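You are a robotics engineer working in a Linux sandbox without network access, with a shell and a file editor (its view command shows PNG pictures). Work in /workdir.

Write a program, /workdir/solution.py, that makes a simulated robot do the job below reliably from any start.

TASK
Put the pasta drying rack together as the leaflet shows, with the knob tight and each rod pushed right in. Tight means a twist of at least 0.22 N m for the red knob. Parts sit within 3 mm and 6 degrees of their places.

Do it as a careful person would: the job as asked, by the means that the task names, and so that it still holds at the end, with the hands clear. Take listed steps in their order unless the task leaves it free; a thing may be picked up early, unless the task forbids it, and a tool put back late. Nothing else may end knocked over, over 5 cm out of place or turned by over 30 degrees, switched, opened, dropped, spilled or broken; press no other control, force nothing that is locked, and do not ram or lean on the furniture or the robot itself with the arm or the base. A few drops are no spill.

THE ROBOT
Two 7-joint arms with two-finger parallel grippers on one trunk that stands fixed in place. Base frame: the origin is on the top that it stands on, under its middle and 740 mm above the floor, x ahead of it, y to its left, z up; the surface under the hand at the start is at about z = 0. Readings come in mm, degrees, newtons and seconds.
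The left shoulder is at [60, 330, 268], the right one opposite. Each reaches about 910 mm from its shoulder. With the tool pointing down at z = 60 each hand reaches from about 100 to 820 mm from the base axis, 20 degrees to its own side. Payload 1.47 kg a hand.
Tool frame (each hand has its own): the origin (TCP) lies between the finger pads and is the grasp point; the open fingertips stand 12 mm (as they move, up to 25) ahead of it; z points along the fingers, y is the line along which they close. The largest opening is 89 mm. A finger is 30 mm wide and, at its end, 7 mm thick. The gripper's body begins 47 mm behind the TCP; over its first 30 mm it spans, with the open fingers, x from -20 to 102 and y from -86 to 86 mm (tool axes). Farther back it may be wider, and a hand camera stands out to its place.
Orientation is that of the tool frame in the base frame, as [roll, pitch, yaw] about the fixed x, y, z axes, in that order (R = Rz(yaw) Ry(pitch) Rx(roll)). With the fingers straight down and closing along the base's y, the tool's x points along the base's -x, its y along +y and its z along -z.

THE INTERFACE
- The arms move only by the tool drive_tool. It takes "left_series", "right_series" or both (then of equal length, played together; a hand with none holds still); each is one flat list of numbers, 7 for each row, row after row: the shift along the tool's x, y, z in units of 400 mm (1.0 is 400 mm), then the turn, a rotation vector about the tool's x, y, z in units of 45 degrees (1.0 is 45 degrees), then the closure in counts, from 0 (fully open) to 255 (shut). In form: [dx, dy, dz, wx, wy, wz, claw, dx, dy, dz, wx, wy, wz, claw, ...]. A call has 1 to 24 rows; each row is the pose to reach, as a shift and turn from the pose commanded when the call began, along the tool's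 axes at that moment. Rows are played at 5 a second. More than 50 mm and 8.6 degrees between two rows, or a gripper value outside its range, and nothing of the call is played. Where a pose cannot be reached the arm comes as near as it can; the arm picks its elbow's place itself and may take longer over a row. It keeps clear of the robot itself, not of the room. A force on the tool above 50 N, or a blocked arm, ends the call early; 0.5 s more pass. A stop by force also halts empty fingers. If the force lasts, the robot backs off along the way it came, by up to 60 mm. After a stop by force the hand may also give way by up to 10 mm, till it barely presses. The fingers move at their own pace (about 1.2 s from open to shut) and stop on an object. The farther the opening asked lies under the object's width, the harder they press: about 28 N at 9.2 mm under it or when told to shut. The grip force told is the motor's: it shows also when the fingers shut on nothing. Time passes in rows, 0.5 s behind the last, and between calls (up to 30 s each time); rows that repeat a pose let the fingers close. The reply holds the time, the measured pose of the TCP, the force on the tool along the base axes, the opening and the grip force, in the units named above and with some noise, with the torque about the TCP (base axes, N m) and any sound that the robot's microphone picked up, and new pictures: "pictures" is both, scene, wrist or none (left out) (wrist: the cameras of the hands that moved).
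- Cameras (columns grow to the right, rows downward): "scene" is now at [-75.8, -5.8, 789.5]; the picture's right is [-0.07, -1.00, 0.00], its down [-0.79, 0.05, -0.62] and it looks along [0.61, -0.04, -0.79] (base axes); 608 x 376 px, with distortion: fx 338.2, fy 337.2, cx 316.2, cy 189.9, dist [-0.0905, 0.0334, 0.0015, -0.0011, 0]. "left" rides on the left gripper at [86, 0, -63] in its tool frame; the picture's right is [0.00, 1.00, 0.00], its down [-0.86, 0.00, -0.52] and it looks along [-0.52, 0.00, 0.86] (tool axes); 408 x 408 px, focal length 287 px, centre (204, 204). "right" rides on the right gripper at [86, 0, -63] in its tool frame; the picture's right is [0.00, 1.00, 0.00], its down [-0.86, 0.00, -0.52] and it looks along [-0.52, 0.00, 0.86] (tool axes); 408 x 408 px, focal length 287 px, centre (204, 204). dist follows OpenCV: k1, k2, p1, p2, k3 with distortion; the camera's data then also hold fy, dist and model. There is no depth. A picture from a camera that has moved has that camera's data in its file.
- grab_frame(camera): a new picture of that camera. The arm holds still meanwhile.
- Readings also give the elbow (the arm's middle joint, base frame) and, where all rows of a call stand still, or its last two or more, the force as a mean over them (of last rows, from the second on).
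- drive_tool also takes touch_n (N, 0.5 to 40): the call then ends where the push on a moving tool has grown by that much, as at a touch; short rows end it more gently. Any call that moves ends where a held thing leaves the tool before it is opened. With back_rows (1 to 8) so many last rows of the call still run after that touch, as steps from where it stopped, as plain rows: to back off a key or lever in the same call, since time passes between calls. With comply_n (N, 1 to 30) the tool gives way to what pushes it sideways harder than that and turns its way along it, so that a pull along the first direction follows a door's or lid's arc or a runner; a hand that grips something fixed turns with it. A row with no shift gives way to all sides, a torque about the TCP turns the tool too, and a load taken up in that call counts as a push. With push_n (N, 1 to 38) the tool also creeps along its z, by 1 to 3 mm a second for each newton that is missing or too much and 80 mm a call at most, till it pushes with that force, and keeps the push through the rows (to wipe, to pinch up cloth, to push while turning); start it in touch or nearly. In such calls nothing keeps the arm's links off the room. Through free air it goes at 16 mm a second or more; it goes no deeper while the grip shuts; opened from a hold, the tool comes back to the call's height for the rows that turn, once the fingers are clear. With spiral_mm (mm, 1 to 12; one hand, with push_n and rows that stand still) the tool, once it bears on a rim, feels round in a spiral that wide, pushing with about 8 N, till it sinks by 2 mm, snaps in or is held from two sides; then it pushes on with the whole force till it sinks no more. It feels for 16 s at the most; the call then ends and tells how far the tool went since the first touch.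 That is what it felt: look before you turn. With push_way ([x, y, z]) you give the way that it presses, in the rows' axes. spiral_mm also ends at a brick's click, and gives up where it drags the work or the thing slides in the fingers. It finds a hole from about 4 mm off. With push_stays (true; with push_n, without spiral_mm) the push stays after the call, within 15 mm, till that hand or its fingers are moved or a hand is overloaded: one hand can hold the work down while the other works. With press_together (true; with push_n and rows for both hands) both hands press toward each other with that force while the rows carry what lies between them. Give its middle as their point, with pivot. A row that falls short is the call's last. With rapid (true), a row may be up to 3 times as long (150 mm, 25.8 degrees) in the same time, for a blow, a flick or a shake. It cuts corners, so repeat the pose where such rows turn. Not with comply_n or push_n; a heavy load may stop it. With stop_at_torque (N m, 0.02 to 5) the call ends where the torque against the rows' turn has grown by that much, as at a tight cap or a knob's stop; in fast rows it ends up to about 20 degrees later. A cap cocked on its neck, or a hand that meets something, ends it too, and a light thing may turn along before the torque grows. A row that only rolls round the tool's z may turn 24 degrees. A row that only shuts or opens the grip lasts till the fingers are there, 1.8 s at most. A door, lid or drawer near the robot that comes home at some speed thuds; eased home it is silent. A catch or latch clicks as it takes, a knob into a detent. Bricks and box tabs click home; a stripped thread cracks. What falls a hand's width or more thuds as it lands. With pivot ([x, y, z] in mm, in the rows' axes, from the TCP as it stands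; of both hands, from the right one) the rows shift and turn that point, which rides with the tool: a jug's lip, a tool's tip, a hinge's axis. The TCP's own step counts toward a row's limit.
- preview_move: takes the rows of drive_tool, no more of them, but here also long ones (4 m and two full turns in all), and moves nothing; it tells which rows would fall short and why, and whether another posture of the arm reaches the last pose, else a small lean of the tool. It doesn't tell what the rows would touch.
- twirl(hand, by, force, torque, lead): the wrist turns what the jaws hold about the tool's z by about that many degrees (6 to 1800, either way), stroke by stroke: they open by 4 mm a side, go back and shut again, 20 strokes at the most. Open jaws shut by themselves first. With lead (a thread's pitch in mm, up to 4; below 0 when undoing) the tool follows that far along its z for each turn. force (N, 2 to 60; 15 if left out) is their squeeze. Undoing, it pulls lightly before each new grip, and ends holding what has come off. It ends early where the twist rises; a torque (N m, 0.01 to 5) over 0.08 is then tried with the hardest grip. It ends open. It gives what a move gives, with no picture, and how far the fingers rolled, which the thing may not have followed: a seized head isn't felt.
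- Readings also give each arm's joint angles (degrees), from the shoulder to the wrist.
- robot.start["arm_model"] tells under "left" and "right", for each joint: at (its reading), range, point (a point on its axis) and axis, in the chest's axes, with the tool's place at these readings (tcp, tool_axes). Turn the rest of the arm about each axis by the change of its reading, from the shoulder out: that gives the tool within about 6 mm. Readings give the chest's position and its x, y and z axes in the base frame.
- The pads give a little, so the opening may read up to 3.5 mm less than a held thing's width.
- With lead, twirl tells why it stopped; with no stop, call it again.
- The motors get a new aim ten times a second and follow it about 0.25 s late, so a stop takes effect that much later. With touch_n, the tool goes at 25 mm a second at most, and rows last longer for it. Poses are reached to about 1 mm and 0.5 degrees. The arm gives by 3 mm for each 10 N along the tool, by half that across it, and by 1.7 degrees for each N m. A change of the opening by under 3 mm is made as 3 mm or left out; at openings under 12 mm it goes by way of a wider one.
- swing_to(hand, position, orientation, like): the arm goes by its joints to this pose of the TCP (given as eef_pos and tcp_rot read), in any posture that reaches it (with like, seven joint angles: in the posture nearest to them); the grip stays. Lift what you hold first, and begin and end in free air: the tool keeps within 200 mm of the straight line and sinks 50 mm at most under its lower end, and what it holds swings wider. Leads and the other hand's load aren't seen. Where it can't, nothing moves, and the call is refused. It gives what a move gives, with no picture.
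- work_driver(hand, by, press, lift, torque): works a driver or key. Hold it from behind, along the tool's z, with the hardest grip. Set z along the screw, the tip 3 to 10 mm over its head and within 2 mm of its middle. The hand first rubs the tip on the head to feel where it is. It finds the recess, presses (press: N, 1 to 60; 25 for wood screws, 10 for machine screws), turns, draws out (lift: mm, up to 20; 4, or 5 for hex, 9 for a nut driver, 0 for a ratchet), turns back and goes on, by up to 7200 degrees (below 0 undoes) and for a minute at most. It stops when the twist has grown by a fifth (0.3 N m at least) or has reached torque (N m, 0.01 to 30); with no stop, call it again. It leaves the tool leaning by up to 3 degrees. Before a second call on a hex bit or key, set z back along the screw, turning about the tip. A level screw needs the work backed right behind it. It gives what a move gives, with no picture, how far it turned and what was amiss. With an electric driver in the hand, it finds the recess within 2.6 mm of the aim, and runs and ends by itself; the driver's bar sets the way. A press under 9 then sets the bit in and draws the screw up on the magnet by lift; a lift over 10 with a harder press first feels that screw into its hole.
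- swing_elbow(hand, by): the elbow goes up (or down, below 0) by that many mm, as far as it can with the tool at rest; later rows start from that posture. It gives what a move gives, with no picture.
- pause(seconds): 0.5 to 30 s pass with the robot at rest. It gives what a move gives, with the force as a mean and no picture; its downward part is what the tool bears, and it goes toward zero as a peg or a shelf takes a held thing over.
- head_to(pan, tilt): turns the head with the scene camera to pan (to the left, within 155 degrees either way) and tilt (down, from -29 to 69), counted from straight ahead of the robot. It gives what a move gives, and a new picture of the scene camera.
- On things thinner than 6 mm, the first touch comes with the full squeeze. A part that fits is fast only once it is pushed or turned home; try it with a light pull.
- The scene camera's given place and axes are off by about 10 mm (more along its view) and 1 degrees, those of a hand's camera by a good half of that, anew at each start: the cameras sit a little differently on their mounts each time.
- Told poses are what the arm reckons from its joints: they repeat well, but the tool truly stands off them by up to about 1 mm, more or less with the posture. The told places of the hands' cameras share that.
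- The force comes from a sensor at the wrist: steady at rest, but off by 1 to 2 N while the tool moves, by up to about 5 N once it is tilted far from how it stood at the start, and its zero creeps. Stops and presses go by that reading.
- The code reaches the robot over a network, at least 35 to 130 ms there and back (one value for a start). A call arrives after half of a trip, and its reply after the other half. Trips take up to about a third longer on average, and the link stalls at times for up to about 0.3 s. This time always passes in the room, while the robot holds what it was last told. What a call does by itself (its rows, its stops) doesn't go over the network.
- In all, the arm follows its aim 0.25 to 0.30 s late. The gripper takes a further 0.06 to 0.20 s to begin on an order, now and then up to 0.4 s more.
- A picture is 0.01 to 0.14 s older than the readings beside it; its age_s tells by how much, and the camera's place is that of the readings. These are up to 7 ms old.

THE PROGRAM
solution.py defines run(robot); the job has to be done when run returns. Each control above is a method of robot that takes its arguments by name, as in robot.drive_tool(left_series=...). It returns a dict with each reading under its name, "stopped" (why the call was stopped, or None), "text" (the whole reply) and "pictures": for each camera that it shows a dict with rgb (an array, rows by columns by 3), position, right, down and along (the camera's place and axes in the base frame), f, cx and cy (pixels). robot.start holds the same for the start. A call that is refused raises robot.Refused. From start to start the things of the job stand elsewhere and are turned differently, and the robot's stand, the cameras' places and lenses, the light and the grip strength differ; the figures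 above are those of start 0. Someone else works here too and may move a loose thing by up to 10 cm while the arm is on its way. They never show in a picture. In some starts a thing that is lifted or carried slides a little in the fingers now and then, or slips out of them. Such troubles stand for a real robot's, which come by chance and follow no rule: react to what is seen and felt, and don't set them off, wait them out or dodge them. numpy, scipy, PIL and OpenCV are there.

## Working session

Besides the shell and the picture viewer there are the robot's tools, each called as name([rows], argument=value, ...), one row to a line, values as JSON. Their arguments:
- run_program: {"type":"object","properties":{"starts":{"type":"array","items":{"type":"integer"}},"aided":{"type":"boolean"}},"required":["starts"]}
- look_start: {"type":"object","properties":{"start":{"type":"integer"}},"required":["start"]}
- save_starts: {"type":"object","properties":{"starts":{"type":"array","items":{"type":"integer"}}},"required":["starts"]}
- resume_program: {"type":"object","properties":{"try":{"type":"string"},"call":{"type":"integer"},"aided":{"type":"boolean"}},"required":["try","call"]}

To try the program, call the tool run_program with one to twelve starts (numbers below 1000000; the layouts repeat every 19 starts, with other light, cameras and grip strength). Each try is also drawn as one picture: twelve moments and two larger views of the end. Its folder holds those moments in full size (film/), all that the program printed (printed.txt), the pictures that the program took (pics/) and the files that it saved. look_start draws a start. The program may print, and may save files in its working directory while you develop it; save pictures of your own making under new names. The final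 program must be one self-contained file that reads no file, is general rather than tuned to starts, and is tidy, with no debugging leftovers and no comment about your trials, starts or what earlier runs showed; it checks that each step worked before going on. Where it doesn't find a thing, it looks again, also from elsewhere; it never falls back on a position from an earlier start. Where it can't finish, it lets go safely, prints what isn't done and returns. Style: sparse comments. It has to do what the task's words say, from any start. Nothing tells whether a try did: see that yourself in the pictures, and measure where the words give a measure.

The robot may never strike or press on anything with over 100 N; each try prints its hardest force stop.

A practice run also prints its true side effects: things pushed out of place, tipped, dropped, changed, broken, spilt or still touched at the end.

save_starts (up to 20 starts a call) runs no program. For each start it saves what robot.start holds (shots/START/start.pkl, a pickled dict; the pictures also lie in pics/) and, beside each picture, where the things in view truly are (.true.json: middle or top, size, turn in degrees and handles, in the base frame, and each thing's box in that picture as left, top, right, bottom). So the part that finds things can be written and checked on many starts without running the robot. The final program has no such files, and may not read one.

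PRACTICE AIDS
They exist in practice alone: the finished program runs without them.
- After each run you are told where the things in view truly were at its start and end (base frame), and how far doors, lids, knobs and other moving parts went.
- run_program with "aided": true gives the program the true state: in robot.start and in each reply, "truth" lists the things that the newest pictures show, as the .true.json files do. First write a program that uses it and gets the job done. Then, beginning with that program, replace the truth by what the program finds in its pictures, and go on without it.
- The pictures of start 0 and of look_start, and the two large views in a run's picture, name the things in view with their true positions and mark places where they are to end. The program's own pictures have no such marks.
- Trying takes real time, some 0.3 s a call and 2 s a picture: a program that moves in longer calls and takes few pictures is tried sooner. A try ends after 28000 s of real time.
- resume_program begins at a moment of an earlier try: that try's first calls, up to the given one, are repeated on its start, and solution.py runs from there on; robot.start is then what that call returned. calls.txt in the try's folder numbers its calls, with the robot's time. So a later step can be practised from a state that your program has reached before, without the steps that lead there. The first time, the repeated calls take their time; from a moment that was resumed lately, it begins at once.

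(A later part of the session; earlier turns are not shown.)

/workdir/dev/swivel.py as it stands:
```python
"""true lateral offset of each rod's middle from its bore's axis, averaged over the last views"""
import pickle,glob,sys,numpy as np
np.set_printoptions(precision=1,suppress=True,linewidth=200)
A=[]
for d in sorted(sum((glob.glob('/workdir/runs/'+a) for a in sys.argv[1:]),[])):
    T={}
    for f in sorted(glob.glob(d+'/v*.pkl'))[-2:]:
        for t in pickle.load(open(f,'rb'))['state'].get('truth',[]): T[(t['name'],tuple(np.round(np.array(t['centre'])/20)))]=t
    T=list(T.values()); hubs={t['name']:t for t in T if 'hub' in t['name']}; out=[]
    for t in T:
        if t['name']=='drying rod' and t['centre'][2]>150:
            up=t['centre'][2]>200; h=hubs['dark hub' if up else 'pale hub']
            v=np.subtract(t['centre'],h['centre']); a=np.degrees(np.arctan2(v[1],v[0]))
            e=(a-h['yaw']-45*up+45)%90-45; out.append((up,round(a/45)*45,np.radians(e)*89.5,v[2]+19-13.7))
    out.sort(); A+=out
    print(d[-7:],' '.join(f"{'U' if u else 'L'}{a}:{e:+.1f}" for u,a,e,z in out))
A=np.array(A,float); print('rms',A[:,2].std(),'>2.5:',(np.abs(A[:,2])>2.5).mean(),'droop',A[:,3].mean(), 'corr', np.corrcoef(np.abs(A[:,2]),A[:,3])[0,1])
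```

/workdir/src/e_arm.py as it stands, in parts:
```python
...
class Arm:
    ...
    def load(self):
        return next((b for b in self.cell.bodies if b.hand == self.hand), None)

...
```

```bash
cd /workdir; cat src/c_vision.py
```

```text
# ---------------------------------------------------------------- seeing

Support = namedtuple('Support', 'share visible')


class Sight:
    """A camera's pose and lens, and where the robot stands in its way."""

    def __init__(self, lens, camera, hand, tools, screens, balls):
        self.camera, self.hand, self.tools, self.screens, self.balls = camera, hand, tools, screens, balls
        self.focal = np.array([lens['f'], lens.get('fy', lens['f'])])
        self.centre = np.array([lens['cx'], lens['cy']]) - 0.5
        self.dist = np.array(lens.get('dist', np.zeros(5)), float)
        self.size = np.array(np.shape(lens['rgb'])[1::-1])

    def project(self, points, camera=None):
        """Pixels of the points, and which of them fall inside the picture."""
        q = apply(inv(self.camera if camera is None else camera), points)
        xy = q[..., :2] / np.maximum(q[..., 2:], 1)
        r2 = (xy ** 2).sum(-1, keepdims=True)
        if self.dist.any():
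            k1, k2, p1, p2, _ = self.dist
            skew = 2 * xy.prod(-1, keepdims=True) * [p1, p2] + (r2 + 2 * xy ** 2) * [p2, p1]
            xy = xy * (1 + k1 * r2 + k2 * r2 ** 2) + skew
        uv = self.centre + self.focal * xy
        return uv, (q[..., 2] > 20) & (r2[..., 0] < 2.5) & (uv > 3).all(-1) & (uv < self.size - 4).all(-1)

    def hidden(self, points, bodies, eye):
        hidden = np.zeros(len(points), bool)
        rays = points - eye
        length = np.linalg.norm(rays, axis=1)
        rays = rays / length[:, None]

        def crossed(centre, radius):
            along = np.clip(rays @ (centre - eye), 0, length)
            return np.linalg.norm(eye + along[:, None] * rays - centre, axis=1) < radius

        for shape, T in self.screens + [(b.shape, b.at(self.tools)) for b in bodies]:
            near = ~hidden & crossed(apply(T, shape.middle), shape.radius)
            if near.any():
                hidden[near] = shape.hides(apply(inv(T), points[near]), apply(inv(T), eye))
        for ball in self.balls:
            if self.project(ball[:3])[1] or np.linalg.norm(ball[:3] - eye) < 8 * ball[3]:
                hidden |= crossed(ball[:3], ball[3])
        return hidden

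    def edges(self, body, scenery, camera=None):
        """The body's edge samples that can be seen and told apart: points, directions, weights, numbers."""
        camera = self.camera if camera is None else camera
        T = body.at(self.tools)
        points, ways, weights, numbers = body.shape.samples(apply(inv(T), camera[:3, 3]))
        points, ways = apply(T, points), ways @ T[:3, :3].T
        uv, keep = self.project(points, camera)
        tangents = self.project(points + ways, camera)[0] - uv
        scale = np.linalg.norm(tangents, axis=1)
        keep &= scale > 0.2 * np.median(scale)
        keep[keep] = ~self.hidden(points[keep], [body] + [b for b in scenery if b is not body], camera[:3, 3])
        k = np.flatnonzero(keep)
        t = tangents[k] / scale[k, None]
        offsets = uv[k][:, None] - uv[k]
        across = np.abs(offsets[..., 0] * t[:, 1, None] - offsets[..., 1] * t[:, 0, None])
        twin = (across < 2.2) & (np.abs(offsets).max(2) < 5) & (np.abs(t @ t.T) > 0.9) & (numbers[k][:, None] != numbers[k])
        return points[k], ways[k], weights[k] * np.where(twin.any(1), 0.15, 1), numbers[k]

    def sharpness(self, body, scenery, spot):
        """How well the body's edges round the spot would fix its place (an information matrix)."""
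        points, ways, weights, numbers = self.edges(body, scenery)
        rays = points - self.camera[:3, 3]
        slopes = np.cross(rays, ways)
        slopes *= (self.focal[0] / np.linalg.norm(slopes, axis=1) / np.linalg.norm(rays, axis=1))[:, None]
        weights = weights * np.exp(-((points - spot) ** 2).sum(1) / 70 ** 2) / (0.4 + 0.04 * np.bincount(numbers)[numbers])
        return slopes.T @ (slopes * weights[:, None])


class View(Sight):
    """A picture, with its edges in light and in hue."""

    def __init__(self, picture, *where):
        super().__init__(picture, *where)
        self.rgb = np.asarray(picture['rgb'])
        image = cv2.GaussianBlur(self.rgb.astype(np.float32), (0, 0), 0.65)
        grey = image.mean(2)
        hue = cv2.GaussianBlur((image - grey[..., None]) / (grey[..., None] + 12), (0, 0), 0.5)
        self.light = cv2.GaussianBlur(grey, (0, 0), 1.5) + 30
        self.gx, self.gy = (np.dstack([1.7 * cv2.Scharr(grey, -1, *d), 3 * self.light[..., None] * cv2.Scharr(hue, -1, *d)]) / 32
                            for d in ((1, 0), (0, 1)))
        grain = np.dstack([(self.gx ** 2 - self.gy ** 2).sum(2), 2 * (self.gx * self.gy).sum(2)])
        grain = cv2.GaussianBlur(grain, (0, 0), 0.6)
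        # Edge direction as a doubled angle; the length nears 1 on any clear edge.
        self.grain = grain / (np.linalg.norm(grain, axis=2) + (0.06 * self.light) ** 2)[:, :, None]

    def nearest_edges(self, uv, tangents, reach):
        """For each sample: how far along its normal the picture's edge lies, and how clear that is."""
        normals = tangents[:, ::-1] * [-1, 1]
        steps = np.arange(-reach - 0.5, reach + 0.6, 0.5)
        gx = gy = 0
        for aside in (-1.2, 0, 1.2):
            at = ((uv + aside * tangents)[:, None] + steps[:, None] * normals[:, None]).astype(np.float32)
            gx = gx + cv2.remap(self.gx, at, None, cv2.INTER_CUBIC) / 3
            gy = gy + cv2.remap(self.gy, at, None, cv2.INTER_CUBIC) / 3
        across = np.linalg.norm(gx * normals[:, 0, None, None] + gy * normals[:, 1, None, None], axis=2)
        along = np.linalg.norm(gx * tangents[:, 0, None, None] + gy * tangents[:, 1, None, None], axis=2)
        light = cv2.remap(self.light, uv[:, None].astype(np.float32), None, cv2.INTER_LINEAR)
        contrast = (np.maximum(across - along, 0) / np.maximum(light, 30))[:, 1:-1]
        peak = (across[:, 1:-1] >= across[:, :-2]) & (across[:, 1:-1] > across[:, 2:])
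        clear = peak * contrast ** 2 / (contrast ** 2 + 0.03 ** 2)
        best = (clear * contrast ** 0.3 * np.exp(-(steps[1:-1] / reach) ** 2)).argmax(1)
        rows = np.arange(len(best))
        a, b, c = (across[rows, best + k] for k in range(3))
        fine = np.clip(0.25 * (a - c) / np.minimum(a - 2 * b + c, -1e-6), -0.5, 0.5)
        return steps[best + 1] + fine, clear[rows, best]

    def match(self, body, scenery, reach, camera=None):
        """Pixel offsets of the body's edges, their clarity and weights, and their slopes against a shift of the point."""
        camera = self.camera if camera is None else camera
        points, ways, weights, numbers = self.edges(body, scenery, camera)
        if len(points) < 4:
            return None
        uv = self.project(points, camera)[0]
        tangents = self.project(points + 0.1 * ways, camera)[0] - uv
        tangents /= np.linalg.norm(tangents, axis=1)[:, None]
        offsets, clear = self.nearest_edges(uv, tangents, reach)
        normals = tangents[:, ::-1] * [-1, 1]
        slopes = np.column_stack([((self.project(points + 0.1 * e, camera)[0] - uv) * normals).sum(1) / 0.1 for e in np.eye(3)])
        return points, offsets, clear, weights, numbers, slopes

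    def tint(self, body, scenery):
        """Redness, yellowness and lightness (against its surroundings) of the body's lit side, if most of it shows."""
        T = body.at(self.tools)
        points = apply(T, body.shape.skin[::len(body.shape.skin) // 300 + 1])
        uv, keep = self.project(points)
        keep[keep] = ~self.hidden(points[keep], [b for b in scenery if b is not body], self.camera[:3, 3])
        if keep.mean() < 0.5:
            return None
        inner = np.zeros(self.rgb.shape[:2], np.uint8)
        cv2.fillConvexPoly(inner, cv2.convexHull(np.round(uv[keep]).astype(np.int32)), 1)
        around = cv2.dilate(inner, np.ones((21, 21))) > cv2.dilate(inner, np.ones((5, 5)))
        pixels = self.rgb[cv2.erode(inner, np.ones((3, 3))) > 0] + 1.0
        if len(pixels) < 12:
            return None
        r, g, b = np.log(np.median(pixels[pixels.sum(1) >= np.median(pixels.sum(1))], 0))
        return np.array([r - g, g - b, r - np.log(np.percentile(self.rgb[around, 0], 75) + 1.0)])


def hinge_of(body, T):
    """The frame that a body's doubt is given in: the tool's, its own if mounted, else upright at its middle."""
    return np.eye(4) if body.hand else T if body.base else shift(*apply(T, body.shape.middle))


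def swung(T, d, hinge):
    return hinge @ nudge(np.eye(4), d) @ inv(hinge) @ T


def twist_rows(slopes, arms, R):
    """Slopes against a shift and a turn, both given in the axes R."""
    return np.c_[slopes @ R, np.radians(np.cross(arms, slopes)) @ R]


def support(views, body, scenery, cameras=None):
    """The share of the body's visible edges that the pictures show, and how much edge is visible."""
    found = total = 0.0
    for k, view in enumerate(views):
        seen = view.match(body, scenery, 2, None if cameras is None else cameras[k])
        if seen:
            _, offsets, clear, weights, _, _ = seen
            found += (weights * clear * np.exp(-offsets ** 2)).sum()
            total += weights.sum()
    return Support(found / (total + 4), total)


def fit(views, doubts, scenery, slacks=None, reaches=(4, 3, 2, 2), priors=None, mounts=None, starts=None):
    """Moves the bodies in doubts (body: six deviations) till their edges lie on the pictures' edges.

    A mounted body moves with its base, which comes before it. A slack (mm, degrees) lets a view's
    camera stand off its told pose; a list of starts for the cameras is left at their fitted poses.
    With mounts (hand: camera in the tool frame) those are corrected too. Returns each body's support."""
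    bodies, given = list(doubts), priors or {}
    bases = [bodies.index(b.base) if b.base in doubts else None for b in bodies]
    slacks = [(0.3, 0.06)] * len(views) if slacks is None else slacks
    spread = np.concatenate([doubts[b] for b in bodies] + [np.repeat(s, 3) for s in slacks] + [np.repeat((8, 1), 3)] * 2)
    state, priors, hinges = np.zeros((len(spread) // 6, 6)), [], []
    for k, (body, base) in enumerate(zip(bodies, bases)):
        priors.append(given.get(body, body.T) if base is None else priors[base] @ body.seat)
        hinges.append(hinge_of(body, priors[k]))
        own = body.T if base is None else priors[base] @ body.place
        state[k] = gap(inv(hinges[k]) @ own @ inv(priors[k]) @ hinges[k], np.eye(4))
    for j, camera in enumerate(starts or []):
        state[len(bodies) + j] = gap(camera, views[j].camera)

    def cameras():
        return [nudge(v.camera if mounts is None else v.tools[v.hand] @ nudge(mounts[v.hand], state[HANDS.index(v.hand) - 2]),
                      state[len(bodies) + j]) for j, v in enumerate(views)]

    for reach in reaches:
        rows, offsets, weights, groups = [], [], [], []
        for j, (view, camera) in enumerate(zip(views, cameras())):
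            for k, body in enumerate(bodies):
                seen = view.match(body, scenery, reach, camera)
                if seen is None:
                    continue
                points, offset, clear, weight, numbers, slopes = seen
                J = np.zeros((len(points),) + state.shape)
                while k is not None:
                    hinge = view.tools[body.hand] if body.hand else hinges[k]
                    J[:, k] = twist_rows(slopes, points - apply(hinge, state[k, :3]), hinge[:3, :3])
                    k = bases[k]
                J[:, len(bodies) + j] = -twist_rows(slopes, points - camera[:3, 3], np.eye(3))
                if mounts is not None:
                    J[:, HANDS.index(view.hand) - 2] = -twist_rows(slopes, points - camera[:3, 3], view.tools[view.hand][:3, :3])
                rows.append(J.reshape(len(points), -1))
                offsets.append(offset)
                weights.append(clear * weight)
                groups.append(numbers + 1000 * len(groups))
        if not rows:
            break
        J, offsets, weights = np.concatenate(rows), np.concatenate(offsets), np.concatenate(weights)
        groups = np.unique(np.concatenate(groups), return_inverse=True)[1]
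        member = csr_matrix((np.ones(len(groups)), (groups, np.arange(len(groups)))))
        step, scale = np.zeros(state.size), reach / 4
        for _ in range(4):
            w = weights / (1 + ((offsets - J @ step) / scale) ** 2) ** 1.5 / scale ** 2
            # Each edge as a whole may seem shifted by a fraction of a pixel.
            shared, shared_offset = member @ (J * w[:, None]), member @ (w * offsets)
            share = 1 / (member @ w + 1 / 0.2 ** 2)
            H = J.T @ (J * w[:, None]) - shared.T @ (shared * share[:, None]) + np.diag(spread ** -2.0)
            step = np.linalg.solve(H, J.T @ (w * offsets) - shared.T @ (share * shared_offset) - state.ravel() / spread ** 2)
        state += step.reshape(-1, 6)
        for k, (body, base) in enumerate(zip(bodies, bases)):
            T = swung(priors[k], state[k], hinges[k])
            body.T = T if base is None else body.base.T @ inv(priors[base]) @ T
    found = {body: support(views, body, scenery, cameras()) for body in bodies}
    if starts:
        starts[:] = cameras()
    if mounts is not None:
        for k, hand in enumerate(HANDS):
            mounts[hand] = nudge(mounts[hand], state[k - 2])
        for view in views:
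            view.camera = view.tools[view.hand] @ mounts[view.hand]
    return found


def hunt(views, body, doubt, scenery, tries=3000, keep=4, riders=()):
    """Poses within the doubt where the edges of the body and its riders run roughly along the pictures', best first."""
    rng = np.random.default_rng(1)
    hinge, doubt = hinge_of(body, body.T), np.asarray(doubt, float)
    outlines = []
    for view in views:
        points, ways, weights, _ = map(np.concatenate, zip(*(view.edges(b, scenery) for b in (body, *riders))))
        k = rng.permutation(len(points))[:110 + 25 * len(riders)]
        outer = view.tools[body.hand] if body.hand else hinge
        if len(k) > 3:
            outlines.append((view, inv(outer) @ view.camera, apply(inv(outer), points[k]), ways[k] @ outer[:3, :3], weights[k]))
    if not outlines:
        return [body.T]

    def rate(moves, blur):
        R = Rotation.from_rotvec(moves[:, 3:], degrees=True).as_matrix().transpose(0, 2, 1)
        total = -0.01 * ((moves / doubt) ** 2).sum(1) * sum(o[4].sum() for o in outlines) / 6
        for view, camera, points, ways, weights in outlines:
            moved = points @ R + moves[:, None, :3]
            uv = view.project(moved, camera)[0]
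            t = view.project(moved + ways @ R, camera)[0] - uv
            grain = cv2.remap(cv2.GaussianBlur(view.grain, (0, 0), blur), uv.astype(np.float32), None, cv2.INTER_LINEAR)
            agree = (grain[..., 0] * (t[..., 1] ** 2 - t[..., 0] ** 2) - 2 * grain[..., 1] * t.prod(-1)) / ((t ** 2).sum(-1) + 1e-9)
            total += np.maximum(agree, -0.1) @ weights
        return total

    def distinct(moves, scores, n):
        lever = np.r_[np.ones(3), np.full(3, np.radians(body.shape.radius) / 2)]
        chosen = []
        for k in np.argsort(-scores)[:400]:
            if len(chosen) < n and all(np.linalg.norm((moves[k] - m) * lever) > 2.5 for m in chosen):
                chosen.append(moves[k])
        return np.array(chosen)

    moves = rng.uniform(-1.8, 1.8, (tries, 6)) * doubt
    moves[0] = 0
    moves = distinct(moves, rate(moves, 2.5), 24)
    for blur, shrink in ((2.0, 0.35), (1.3, 0.18), (0.8, 0.08)):
        cloud = moves[:, None] + rng.normal(size=(len(moves), 50, 6)) * doubt * shrink * (np.arange(50) > 0)[:, None]
        scores = rate(cloud.reshape(-1, 6), blur).reshape(len(moves), -1)
        moves, scores = cloud[np.arange(len(moves)), scores.argmax(1)], scores.max(1)
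    return [swung(body.T, d, hinge) for d in distinct(moves, scores, keep)]


def locate(views, body, doubt, scenery, slacks=None, tries=3000):
    """Searches the body's doubt and leaves it at the best fitting pose. Returns the share of its edges found."""
    prior, results = body.T, []
    for start in [prior] + hunt(views, body, doubt, scenery, tries):
        body.T = start
        score = fit(views, {body: doubt}, scenery, slacks, (3, 2, 2), {body: prior})[body].share
        results.append((score, body.T))
    score, body.T = max(results, key=lambda r: r[0])
    return score


class Ground:
    """The views' edges laid flat on a grid at any height over table and trays, to search for shapes."""

    def __init__(self, views, area, cell, scenery=(), trays=()):
        self.cell, self.levels = cell, {}
        spans = [np.arange(low, high, cell) for low, high in zip(np.min(area, 0)[:2], np.max(area, 0)[:2])]
        self.points = np.dstack([*np.meshgrid(*spans, indexing='ij'), np.zeros((len(spans[0]), len(spans[1])))])
        self.points[..., 2] = floor_at(self.points, trays)
        coarse = self.points[::4, ::4] + 20 * EZ
        self.views = []
        for view in views:
            free = view.project(coarse)[1]
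            free[free] = ~view.hidden(coarse[free], scenery, view.camera[:3, 3])
            free = cv2.resize(cv2.erode(free.astype(np.uint8), np.ones((3, 3))), self.points.shape[1::-1])
            if free.sum() > 50:
                i, j = np.nonzero(free)
                window = np.s_[i.min():i.max() + 2, j.min():j.max() + 2]
                self.views.append((view, window, free[window]))

    def level(self, z):
        if z not in self.levels:
            total, count = np.zeros(self.points.shape[:2] + (2,)), np.full(self.points.shape[:2], 1e-9)
            for view, window, free in self.views:
                uv, inside = view.project(self.points[window] + z * EZ)
                grain = cv2.remap(view.grain, uv.astype(np.float32), None, cv2.INTER_LINEAR)
                angle = np.arctan2(grain[..., 1], grain[..., 0]) / 2
                normal = np.dstack([np.cos(angle), np.sin(angle)])
                dx, dy = np.gradient(view.project(self.points[window] * [1, 1, 0] + z * EZ)[0], axis=(0, 1))
                angle = 2 * np.arctan2((normal * dy).sum(2), (normal * dx).sum(2))
                weight = inside * free * np.abs(dx[..., 0] * dy[..., 1] - dx[..., 1] * dy[..., 0])
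                total[window] += np.dstack([np.cos(angle), np.sin(angle)]) * (weight * np.linalg.norm(grain, axis=2))[..., None]
                count[window] += weight
            self.levels[z] = cv2.GaussianBlur((total / count[..., None]).astype(np.float32), (0, 0), 0.8)
        return self.levels[z]

    def scan(self, shape, rest, period, keep):
        """The best places for the shape lying as in rest, turned about the vertical: (score, pose)."""
        eye = apply(inv(rest), [0, 0, 3000])
        points, ways, weights, numbers = shape.samples(eye)
        seen = ~shape.hides(points, eye)
        points, ways = apply(rest, points), ways @ rest[:3, :3].T
        seen &= (weights > 0.55) & (np.abs(ways[:, 2]) < 0.6)
        points, ways, numbers = points[seen], ways[seen], numbers[seen]
        weights = np.bincount(numbers)[numbers] ** -0.3
        heights = np.round(points[:, 2] / 5) * 5
        pad = int(np.linalg.norm(points[:, :2], axis=1).max() / self.cell) + 2
        m, n = self.points.shape[:2]
        best, best_yaw = np.full((m, n), -1.0, np.float32), np.zeros((m, n))
        layers = {z: np.pad(self.level(z), ((pad, pad), (pad, pad), (0, 0))).transpose(2, 0, 1).copy() for z in set(heights)}
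        for yaw in np.linspace(0, period, max(1, int(np.radians(period) * pad / 1.6)), False):
            cells = np.round(apply(turn(EZ, yaw), points)[:, :2] / self.cell).astype(int) + pad
            angle = 2 * (np.arctan2(ways[:, 1], ways[:, 0]) + np.radians(yaw + 90))
            score = np.zeros((m, n), np.float32)
            for (i, j), z, a, w in zip(cells, heights, angle, weights / weights.sum()):
                for layer, factor in zip(layers[z], (np.cos(a), np.sin(a))):
                    cv2.scaleAdd(layer[i:i + m, j:j + n], w * factor, score, score)
            best_yaw[score > best] = yaw
            best = np.maximum(best, score)
        i, j = np.nonzero(best >= cv2.dilate(best, np.ones((9, 9))))
        order = np.argsort(-best[i, j])[:keep]
        return [(best[a, b], upright(*self.points[a, b], best_yaw[a, b]) @ rest) for a, b in zip(i[order], j[order])]


def floor_at(points, trays):
    """The height of the table or tray under these points."""
    z = np.zeros(np.shape(points)[:-1])
    for tray in trays:
        z = np.where((np.abs(apply(inv(tray.T), points)[..., :2]) < TRAY_HALF).all(-1), TRAY_Z, z)
    return z
```

```bash
cd /workdir/dev; export OMP_NUM_THREADS=1; python3 swivel.py '036_*'; cat swivel2.py; python3 - <<'E'
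import pickle,glob
f=sorted(glob.glob('/workdir/runs/036_start30/v*.pkl'))[-1]
for t in pickle.load(open(f,'rb'))['state']['truth']: print(t)
E
```

```text
start29 L-135:+1.7 L-45:-0.2 L45:+1.1 L135:+1.7 U-180:+0.3 U-90:-3.6 U0:+1.5 U90:+2.2
start30 L-135:-0.2 L-45:-2.3 L45:-0.2 L135:-0.2 U-180:+1.0 U-90:-2.0 U0:+1.0 U90:-1.0
start31 L-135:+2.1 L-45:-0.7 L45:+1.4 L135:+0.0 U-90:+0.6 U0:+0.6 U90:+0.6 U180:+0.6
start33 L-135:-0.2 L-45:+3.3 L45:-1.6 L135:+0.4 U-90:+1.7 U0:+1.7 U90:-1.3 U180:+1.7
start34 L-135:-2.8 L-45:+0.1 L45:+0.8 L135:+2.2 U-180:+2.7 U-90:-2.3 U0:-3.2 U90:-1.2
start35 L-135:+0.7 L-45:-1.4 L45:-1.4 L135:-0.7 U-180:+1.0 U-90:+1.0 U0:-2.0 U90:-2.0
start36 L-135:+0.1 L-45:+2.9 L45:+0.1 L135:-2.1 U-180:+1.1 U-90:-0.9 U0:+1.2 U90:+1.2
start37 L-135:-2.7 L-45:-2.9 L45:-1.3 L135:-2.7 U-90:-3.1 U0:-2.2 U90:+1.8 U180:-2.2
rms 1.713222458830474 >2.5: 0.15625 droop -3.3874999999999993 corr -0.1965071579422615
"""lateral offset of each rod in hand (bottomed), after release, and at the end; against the tool's roll and the hub's yaw error"""
from lib import *
import re
rows=[]
def rec(d,n): return pickle.load(open(f'{d}/v{n:03d}.pkl','rb'))
def lat(d,ns,out,up):
    T=[t for n in ns for t in rec(d,n)['state'].get('truth',[])]
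    h=[t for t in T if t['name']==('dark hub' if up else 'pale hub')]
    if not h: return np.nan,np.nan,np.nan
    h=h[-1]; want=np.array(h['centre'])+89.5*out-6*EZ
    c=[t for t in T if t['name']=='drying rod' and np.linalg.norm(t['centre']-want)<15]
    if not c: return np.nan,np.nan,h['yaw']
    v=np.subtract(c[-1]['centre'],h['centre'])
    return np.radians(wrap(heading(v)-h['yaw']-45*up,90))*89.5, v[2]+19, h['yaw']
for d in sorted(glob.glob('/workdir/runs/'+sys.argv[1])):
    N=len(glob.glob(d+'/v*.pkl'))
    for l in open(d+'/notes.txt'):
        m=re.match(r'\[\d+ v(\d+)\]  rod 0',l)
        if not m: continue
        n=int(m[1]); r=rec(d,n-4); s=r['state']; hand=r['hand']
        tool=pose(Rotation.from_euler('xyz',s[hand+'_tcp_rot'],degrees=True).as_matrix(),s[hand+'_eef_pos'])
        rod=tool@[T for nm,T,h in r['bodies'] if h==hand][0]; up=rod[2,3]>200; out=unit(rod[:3,2]*[1,1,0]); side=np.cross(EZ,out)
        hub=[T for nm,T,h in r['bodies'] if nm==('dark hub' if up else 'pale hub')][0]
        a,za,yaw=lat(d,(n-4,n-3),out,up); b,zb,_=lat(d,(n-2,n-1),out,up); c,zc,_=lat(d,(N-2,N-1),out,up)
        rows.append((up,tool[:3,2]@side,np.radians(wrap(heading(hub[:3,0])-yaw,90))*89.5,a,b,c,za,zb,zc))
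R=np.array(rows,float); R=R[~np.isnan(R).any(1)]
print(len(R),'cols: up, roll, yaw err(mm), held, released, end, z held, z rel, z end'); print('mean',R.mean(0)); print('std',R.std(0))
print(np.corrcoef(np.c_[R[:,1:6],R[:,4]-R[:,3],R[:,5]-R[:,4]].T))
print('release change rms',(R[:,4]-R[:,3]).std(),'later change rms',(R[:,5]-R[:,4]).std())
for lo,hi in ((-1,-.7),(-.7,-.3),(-.3,.3),(.3,.7),(.7,1)):
    k=(R[:,1]>=lo)&(R[:,1]<hi); print(lo,hi,k.sum(),'held',R[k,3].mean().round(2),'change',(R[k,4]-R[k,3]).mean().round(2),(R[k,4]-R[k,3]).std().round(2))
{'name': 'notched foot', 'centre': [472.0, 137.0, 12.0], 'size': [220.0, 44.0, 24.0], 'yaw': -136.0, 'tilt': 0, 'foot_top_z': [0.0, 24.0]}
{'name': 'arched foot', 'centre': [472.0, 137.0, 12.0], 'size': [220.0, 44.0, 24.0], 'yaw': -46.0, 'tilt': 0, 'foot_top_z': [0.0, 24.0]}
{'name': 'rack post', 'centre': [471.0, 137.0, 135.0], 'size': [32.0, 32.0, 267.0], 'yaw': 46.0, 'tilt': 0, 'foot_top_z': [1.0, 268.0]}
{'name': 'pale hub', 'centre': [472.0, 137.0, 180.0], 'size': [72.0, 72.0, 38.0], 'yaw': -134.0, 'tilt': 0, 'foot_top_z': [161.0, 199.0]}
{'name': 'drying rod', 'centre': [407.0, 200.0, 172.0], 'size': [10.0, 10.0, 150.0], 'yaw': -126.0, 'tilt': 92, 'foot_top_z': [162.0, 181.0]}
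{'name': 'drying rod', 'centre': [535.0, 73.0, 172.0], 'size': [10.0, 10.0, 150.0], 'yaw': -137.0, 'tilt': 92, 'foot_top_z': [162.0, 182.0]}
{'name': 'drying rod', 'centre': [409.0, 72.0, 172.0], 'size': [10.0, 10.0, 150.0], 'yaw': -36.0, 'tilt': 92, 'foot_top_z': [162.0, 181.0]}
{'name': 'drying rod', 'centre': [535.0, 202.0, 171.0], 'size': [10.0, 10.0, 150.0], 'yaw': -53.0, 'tilt': 92, 'foot_top_z': [162.0, 181.0]}
{'name': 'red collar', 'centre': [471.0, 137.0, 207.0], 'size': [34.0, 34.0, 16.0], 'yaw': -45.0, 'tilt': 0, 'foot_top_z': [199.0, 215.0]}
{'name': 'dark hub', 'centre': [471.0, 137.0, 234.0], 'size': [72.0, 72.0, 38.0], 'yaw': 135.0, 'tilt': 0, 'foot_top_z': [215.0, 253.0]}
{'name': 'drying rod', 'centre': [472.0, 226.0, 225.0], 'size': [10.0, 10.0, 150.0], 'yaw': -9.0, 'tilt': 92, 'foot_top_z': [216.0, 234.0]}
{'name': 'drying rod', 'centre': [469.0, 47.0, 225.0], 'size': [10.0, 10.0, 150.0], 'yaw': 1.0, 'tilt': 92, 'foot_top_z': [215.0, 235.0]}
{'name': 'drying rod', 'centre': [382.0, 136.0, 225.0], 'size': [10.0, 10.0, 150.0], 'yaw': 82.0, 'tilt': 92, 'foot_top_z': [216.0, 234.0]}
{'name': 'drying rod', 'centre': [561.0, 138.0, 225.0], 'size': [10.0, 10.0, 150.0], 'yaw': 100.0, 'tilt': 88, 'foot_top_z': [216.0, 234.0]}
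{'name': 'brass washer', 'centre': [471.0, 136.0, 254.0], 'size': [34.0, 32.0, 2.0], 'yaw': 140.0, 'tilt': 0, 'foot_top_z': [253.0, 255.0]}
{'name': 'red knob', 'centre': [471.0, 137.0, 271.0], 'size': [34.0, 34.0, 32.0], 'yaw': 83.0, 'tilt': 0, 'foot_top_z': [255.0, 287.0]}
```

```bash
cd /workdir; ls runs | tr '\n' ' '; echo; grep -H "MISHAP\| ! " runs/03[3-6]_*/notes.txt | grep -v twirl | cut -c1-260
```

```text
002_start0 003_start0 004_start2 005_start2 006_start1 006_start13 007_start0 007_start10 007_start11 007_start12 007_start2 007_start3 007_start4 007_start5 007_start6 007_start7 007_start8 007_start9 008_start14 008_start15 008_start16 008_start17 008_start18 009_start13 009_start2 009_start9 010_start2 011_start2 012_start2 013_start2 014_start2 015_start2 016_start2 017_start2 018_start2 019_start2 020_start2 021_start2 022_start2 023_start2 024_start2 025_start2 026_start2 027_start11 027_start2 028_start11 029_start11 030_start2 031_start2 032_start2 033_start0 034_start0 034_start11 034_start13 034_start9 035_start19 035_start20 035_start22 035_start23 035_start24 035_start25 035_start26 035_start27 036_start29 036_start30 036_start31 036_start33 036_start34 036_start35 036_start36 036_start37 
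runs/034_start11/notes.txt:[117 v35]    ! drive_tool stopped in row 5 (right hand): the held thing left the tool; the commanded pose is now the measured one
runs/034_start11/notes.txt:[117 v35] MISHAP Failed('the pale hub is not where it should be') | stopped in row 5 (right hand): the held thing left the tool; the commanded pose is now the measured one | check_hold < act < play < drive < slide < take < lower_on <
runs/034_start13/notes.txt:[204 v58] MISHAP Failed('the right arm finds no way') | None | follow < take < lower_on < fit_part < build
runs/034_start13/notes.txt:[247 v69] MISHAP Failed('the knob is not where it should be') | None | check_hold < take < lower_on < fit_part < build
runs/034_start13/notes.txt:[493 v135] MISHAP Failed('the rod 2 is not where it should be') | None | check_rods < press_home < build
runs/034_start13/notes.txt:[575 v148] MISHAP Failed('a rod does not go in') | None | insert < fit_rod < build
runs/034_start13/notes.txt:[776 v198] MISHAP Failed('the rod 1 is not where it should be') | None | check_rods < inspect < build
runs/034_start13/notes.txt:[799 v204] MISHAP Failed('a rod stands proud') | None | inspect < build
runs/034_start9/notes.txt:[650 v180] MISHAP Failed('the rod 7 is not where it should be') | None | check_rods < press_home < build
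runs/035_start19/notes.txt:[337 v97] MISHAP Failed('the left arm finds no way') | None | follow < team_up < insert < fit_rod < build
runs/035_start19/notes.txt:[344 v99] MISHAP Failed('the left arm finds no way') | None | follow < team_up < insert < fit_rod < build
runs/035_start19/notes.txt:[351 v101] MISHAP Failed('the left arm finds no way') | None | follow < team_up < insert < fit_rod < build
runs/035_start19/notes.txt:[571 v167] MISHAP Failed('the rod 7 is not where it should be') | None | insert < fit_rod < build
runs/035_start20/notes.txt:[77 v27] MISHAP Failed('the arched foot is not where it should be') | None | line_up < lower_on < fit_part < build
runs/035_start20/notes.txt:[586 v174]    ! swing_to heard: thud
runs/035_start20/notes.txt:[601 v178] MISHAP Failed('the rack is not where it was') | None | measure < insert < fit_rod < build
runs/035_start20/notes.txt:[650 v195] MISHAP Failed('the rod 5 is not where it should be') | None | see_rods < inspect < build
runs/035_start22/notes.txt:[167 v50] MISHAP Failed('the collar is not where it should be') | None | lower_on < fit_part < build
runs/035_start22/notes.txt:[219 v71] MISHAP Failed('the collar is not where it should be') | None | take < lower_on < fit_part < build
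runs/035_start22/notes.txt:[319 v98] MISHAP Failed('the knob is not where it should be') | None | take < lower_on < fit_part < build
runs/035_start23/notes.txt:[38 v15] MISHAP Failed('the notched foot is not where it should be') | None | take < set_foot < build
runs/035_start23/notes.txt:[512 v142] MISHAP Failed('the left arm finds no way') | None | follow < team_up < insert < fit_rod < build
runs/035_start24/notes.txt:[446 v126] MISHAP Failed('the rod 4 is not where it should be') | None | insert < fit_rod < build
runs/035_start25/notes.txt:[457 v130] MISHAP Failed('the rack is not where it was') | None | measure < insert < fit_rod < build
runs/035_start25/notes.txt:[575 v158]    ! drive_tool heard: thud
runs/035_start25/notes.txt:[578 v160] MISHAP Failed('the rack is not where it was') | None | measure < insert < fit_rod < build
runs/035_start25/notes.txt:[673 v186] MISHAP Failed('the rod 6 is not where it should be') | None | see_rods < inspect < build
runs/035_start25/notes.txt:[681 v190] MISHAP Failed('the rod 6 cannot be reached') | None | take < insert < fit_rod < build
runs/035_start25/notes.txt:[685 v192] MISHAP Failed('the rod 6 cannot be reached') | None | take < insert < fit_rod < build
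runs/035_start25/notes.txt:[689 v194] MISHAP Failed('the rod 6 cannot be reached') | None | take < insert < fit_rod < build
runs/035_start25/notes.txt:[697 v196] MISHAP Failed('the rod 6 cannot be reached') | None | take < insert < fit_rod < build
runs/035_start25/notes.txt:[701 v198] MISHAP Failed('the rod 6 cannot be reached') | None | take < insert < fit_rod < build
runs/035_start25/notes.txt:[706 v200] MISHAP Failed('the rod 6 cannot be reached') | None | take < insert < fit_rod < build
runs/035_start26/notes.txt:[143 v28] MISHAP Failed('the arched foot does not go on') | None | lower_on < fit_part < build
runs/035_start26/notes.txt:[242 v38] MISHAP Failed('the arched foot does not go on') | None | lower_on < fit_part < build
runs/035_start26/notes.txt:[328 v48] MISHAP Failed('the arched foot does not go on') | None | lower_on < fit_part < build
runs/035_start26/notes.txt:[432 v58] MISHAP Failed('the arched foot does not go on') | None | lower_on < fit_part < build
runs/035_start26/notes.txt:[517 v68] MISHAP Failed('the arched foot does not go on') | None | lower_on < fit_part < build
runs/035_start26/notes.txt:[611 v78] MISHAP Failed('the arched foot does not go on') | None | lower_on < fit_part < build
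runs/035_start26/notes.txt:[701 v88] MISHAP Failed('the arched foot does not go on') | None | lower_on < fit_part < build
runs/035_start27/notes.txt:[106 v34] MISHAP Failed('the post is not where it should be') | None | fit_part < build
runs/036_start29/notes.txt:[307 v70] MISHAP Failed('the dark hub does not go on') | None | lower_on < fit_part < build
runs/036_start30/notes.txt:[185 v59] MISHAP Failed('the dark hub is not where it should be') | None | take < lower_on < fit_part < build
runs/036_start31/notes.txt:[377 v124]    ! drive_tool heard: thud
runs/036_start31/notes.txt:[377 v124] MISHAP Failed('the rod 3 is not where it should be') | None | check_hold < act < play < drive < slide < take < insert < fit_rod < build
runs/036_start34/notes.txt:[519 v167] MISHAP Failed('the left arm finds no way') | None | follow < team_up < insert < fit_rod < build
runs/036_start37/notes.txt:[362 v109]    ! swing_to heard: thud
runs/036_start37/notes.txt:[362 v109]    ! swing_to stopped (left hand): the held thing left the tool; the commanded pose is now the measured one
runs/036_start37/notes.txt:[362 v109] MISHAP Failed('the rod 2 is not where it should be') | stopped (left hand): the held thing left the tool; the commanded pose is now the measured one | check_hold < act < swing < follow < team_up < insert < fit_rod < build
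runs/036_start37/notes.txt:[668 v211] MISHAP Failed('the rod 2 is not where it should be') | None | insert < fit_rod < build
```

```bash
cd /workdir; cat src/h_survey.py
```

```text
# ---------------------------------------------------------------- the survey

def around(azimuth):
    return [azimuth + d for d in (0, 20, -20, 45, -45)]


class Survey(Cell):
    """Finds the things on the table and calibrates the hands' cameras on them."""

    def __init__(self, robot):
        super().__init__(robot)
        self.parts = {part.name: part for part in make_parts()}
        self.rods = [part for part in self.parts.values() if part.name.startswith('rod')]
        self.leaflet, self.trays = Body('leaflet', leaflet_shape()), []

    @property
    def area(self):
        """Corners of the table's stretch in front of the leaflet."""
        return apply(self.leaflet.T, [(x, y, 0) for x in (-30, 490) for y in (-640, 640)])

    @property
    def ahead(self):
        return heading(self.leaflet.T[:3, 0])

    def add(self, body):
        if body not in self.bodies:
            self.bodies.append(body)

    def look_at(self, arm, target, distance, azimuths, tilts):
        """A picture of the target from the first azimuth and tilt, or as near to them as the arm gets."""
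        ways = [(a, t) for a in azimuths for t in tilts]
        costs = [abs(wrap(a - azimuths[0])) / 40 + abs(t - tilts[0]) / 15 for a, t in ways]
        options = arm.postures([[gaze(target, distance, a, t)] for a, t in ways], costs, arm.room(other=[]), 20)
        try:
            arm.make_room(options)
            arm.follow(options)
        except Failed:
            return []
        return [self.look(arm.hand)]

    def find_leaflet(self):
        for pan, tilt in ((0, 57), (0, 66), (-25, 57), (25, 57)):
            view = self.view(self.call('head_to', pan=pan, tilt=tilt)['pictures']['scene'])
            found = []
            for _, self.leaflet.T in Ground([view], [(-100, -500), (800, 500)], 8).scan(self.leaflet.shape, np.eye(4), 360, 4):
                found.append((locate([view], self.leaflet, (12, 12, 1, 0.1, 0.1, 2), [], [(8, 1)], 600), self.leaflet.T))
            score, self.leaflet.T = max(found, key=lambda f: f[0])
            note('leaflet', round(score, 2), self.leaflet.T[:3, 3])  #DEV
            if score > 0.6:
                return self.add(self.leaflet)
        raise Failed('the leaflet was not found')

    def measure_leaflet(self):
        """The upper arms pass close over the leaflet's stand, so a hand's camera tells where exactly it is."""
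        middle, rough = apply(self.leaflet.T, (-77, 0, 134)), self.leaflet.T
        views = self.look_at(self.arms['left'], middle, 400, around(self.ahead + 180), (35, 20, 50))
        score = locate(views, self.leaflet, (12, 12, 0.5, 0.1, 0.1, 1.2), [], tries=3000)
        note(f'leaflet close {score:.2f}', gap(self.leaflet.T, rough))  #DEV
        if score < 0.5:
            self.leaflet.T = rough

    def overview(self, arm, across, from_behind):
        target = apply(self.leaflet.T, (260 if from_behind else 210, across, 0))
        tilts = (8, 20, -5, -20) if from_behind else (15, 30, 45)
        return self.look_at(arm, target, 400, around(self.ahead + 180 * from_behind), tilts)

    def calibrate(self, views):
        """Takes pictures of the notched foot from several sides and corrects the cameras' mounts by them."""
        foot, close = self.parts['notched foot'], []
        for view in views[::-1]:
            if search(foot, [view], Ground([view], self.area, 3, [self.leaflet]), [self.leaflet], (6, 0.5), 3):
                break
        else:
            return None
        self.add(foot)
        for arm in self.arms.values():
            for distance, azimuth, tilts in ((300, 0, (30, 45)), (220, 90, (45, 30, 55)), (270, 180, (30, 15, 45, 0))):
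                close += self.look_at(arm, foot.T[:3, 3], distance, around(self.ahead - arm.chain.side * azimuth), tilts)
        rough, starts = foot.T, []
        for view in close:
            foot.T = rough
            locate([view], foot, (7, 7, 5, 0.5, 0.5, 1), self.bodies, tries=2000)
            starts.append(rough @ inv(foot.T) @ view.camera)
        foot.T, mounts = rough, dict(self.mounts)
        flat = {foot: upright(*rough[:2, 3], 0, heading(rough[:3, 0]))}
        fit(close, {foot: (8, 8, 0.7, 0.1, 0.1, 3)}, self.bodies, [(0.4, 0.08)] * len(close), (3, 2, 2, 2), flat, mounts, starts)
        good = [view.hand for view in close if support([view], foot, self.bodies).share > 0.45]
        note('calibration', [round(support([view], foot, self.bodies).share, 2) for view in close])  #DEV
        if len(good) < len(close) or min(good.count(hand) for hand in HANDS) < 2:
            return None
        self.mounts = mounts
        for view in views:
            view.camera = view.tools[view.hand] @ mounts[view.hand]
        return close

    def find_trays(self, views):
        found = []
        for _, T in Ground(views, self.area, 6, [self.leaflet]).scan(tray_shape(), np.eye(4), 180, 5):
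            tray = Body('tray', tray_shape(), T)
            found.append((locate(views, tray, (5, 5, 0.5, 0.1, 0.1, 1.5), [self.leaflet], tries=400), tray))
        self.trays = [tray for score, tray in sorted(found, key=lambda f: -f[0])[:2] if score > 0.65]
        self.bodies += self.trays

    def find_row(self, views):
        """Finds the rods' rails, then a rod in each of their slots."""
        row = Body('row', row_shape())
        row.T = Ground(views, self.area, 4, [self.leaflet]).scan(row.shape, np.eye(4), 180, 1)[0][1]
        if locate(views, row, (4, 4, 0.5, 0.1, 0.1, 1), [], tries=400) < 0.4:
            return
        slots = []
        for y in np.r_[ROD_ROW[0] - 38, ROD_ROW, ROD_ROW[-1] + 38]:
            rod = Body('rod', self.rods[0].shape, row.T @ shift(0, y, 27) @ turn(EY, 90))
            near = best_views(views, rod, self.bodies, 3)
            slots.append((locate(near, rod, (3, 3, 0.5, 0.3, 0.3, 0.7), self.bodies, tries=300), rod.T))
        first = int(np.argmax([sum(score for score, _ in slots[k:k + 8]) for k in range(3)]))
        note('slots', [round(score, 2) for score, _ in slots])  #DEV
        self.add(Body('rails', props_shape((-42, 42), 4.5, 145, 29), row.T @ shift(y=38 * (first - 1))))
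        for rod, (score, T) in zip(self.rods, slots[first:]):
            if score > 0.45:
                rod.T = T
                self.add(rod)

    def find_parts(self, views):
        grounds = {cell: Ground(views, self.area, cell, [self.leaflet], self.trays) for cell in (2, 3)}
        for part in self.parts.values():
            if part not in self.bodies and part not in self.rods:
                score = search(part, views, grounds[3 if part.shape.radius > 100 else 2], self.bodies)
                note(part.name, round(score, 2))  #DEV
                if score:
                    self.add(part)

    def add_props(self):
        """The cradle and the pedestal stay behind on the tray when their parts are taken."""
        post, washer = self.parts['post'], self.parts['washer']
        if post in self.bodies and post.T[2, 3] > 31:
            self.add(Body('cradle', props_shape((50, 133), 6, 21, 38), upright(*post.T[:2, 3], 0, heading(post.T[:3, 2]))))
        if washer in self.bodies and washer.T[2, 3] > 15:
            self.add(Body('pedestal', props_shape((0,), 6, 6, 18), upright(*washer.T[:2, 3], 0)))

    def survey(self):
        self.bodies = []
        self.find_leaflet()
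        views = [view for across in (300, 0) for arm in self.arms.values() for view in self.overview(arm, arm.chain.side * across, False)]
        for _ in range(3):
            close = self.calibrate(views)
            if close:
                break
            views += [view for arm in self.arms.values() for view in self.overview(arm, 0, False)]
        else:
            raise Failed('the cameras could not be calibrated on the notched foot')
        views += close + [view for arm in self.arms.values() for view in self.overview(arm, arm.chain.side * 300, True)]
        self.find_trays(views)
        self.find_row(views)
        self.find_parts(views)
        doubts = {body: (2, 2, 1.5, 1, 1, 1.5) for body in self.bodies if body in self.parts.values() and body not in self.rods}
        doubts.update({tray: (2, 2, 0.5, 0.05, 0.05, 0.5) for tray in self.trays})
        fit(views, doubts, self.bodies, [(0.4, 0.08)] * len(views), (2, 2), mounts=self.mounts)
        self.add_props()
        self.measure_leaflet()

    def find_again(self, part):
        """Looks for a part round its last known place, then all over the table."""
        spots = [] if part.T is None else [apply(part.T, part.shape.middle) * [1, 1, 0]]
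        spots += [apply(self.leaflet.T, (x, y, 0)) for x in (310, 110) for y in (-150, 150, -420, 420)]
        loose, views = [body for body in self.bodies if body.seat is None], []
        for spot in spots:
            arm = min(self.arms.values(), key=lambda a: np.linalg.norm(a.chain.shoulder - spot) + 500 * (a.load is not None))
            outward = heading(spot - arm.chain.shoulder)
            views += self.look_at(arm, spot, 330, around(outward), (20, 35, 50))
            views += self.look_at(arm, spot, 330, around(outward + 180), (15, 0, -15, -30))
            score = search(part, views, Ground(views, [spot - 260, spot + 260], 2, loose, self.trays), self.bodies)
            note(f'find {part.name} at', spot, f'{score:.2f}', *([part.T[:3, 3], part.T[:3, 2]] if score else []))  #DEV
            if score:
                return self.add(part)
        raise Failed(f'the {part.name} was not found')
```

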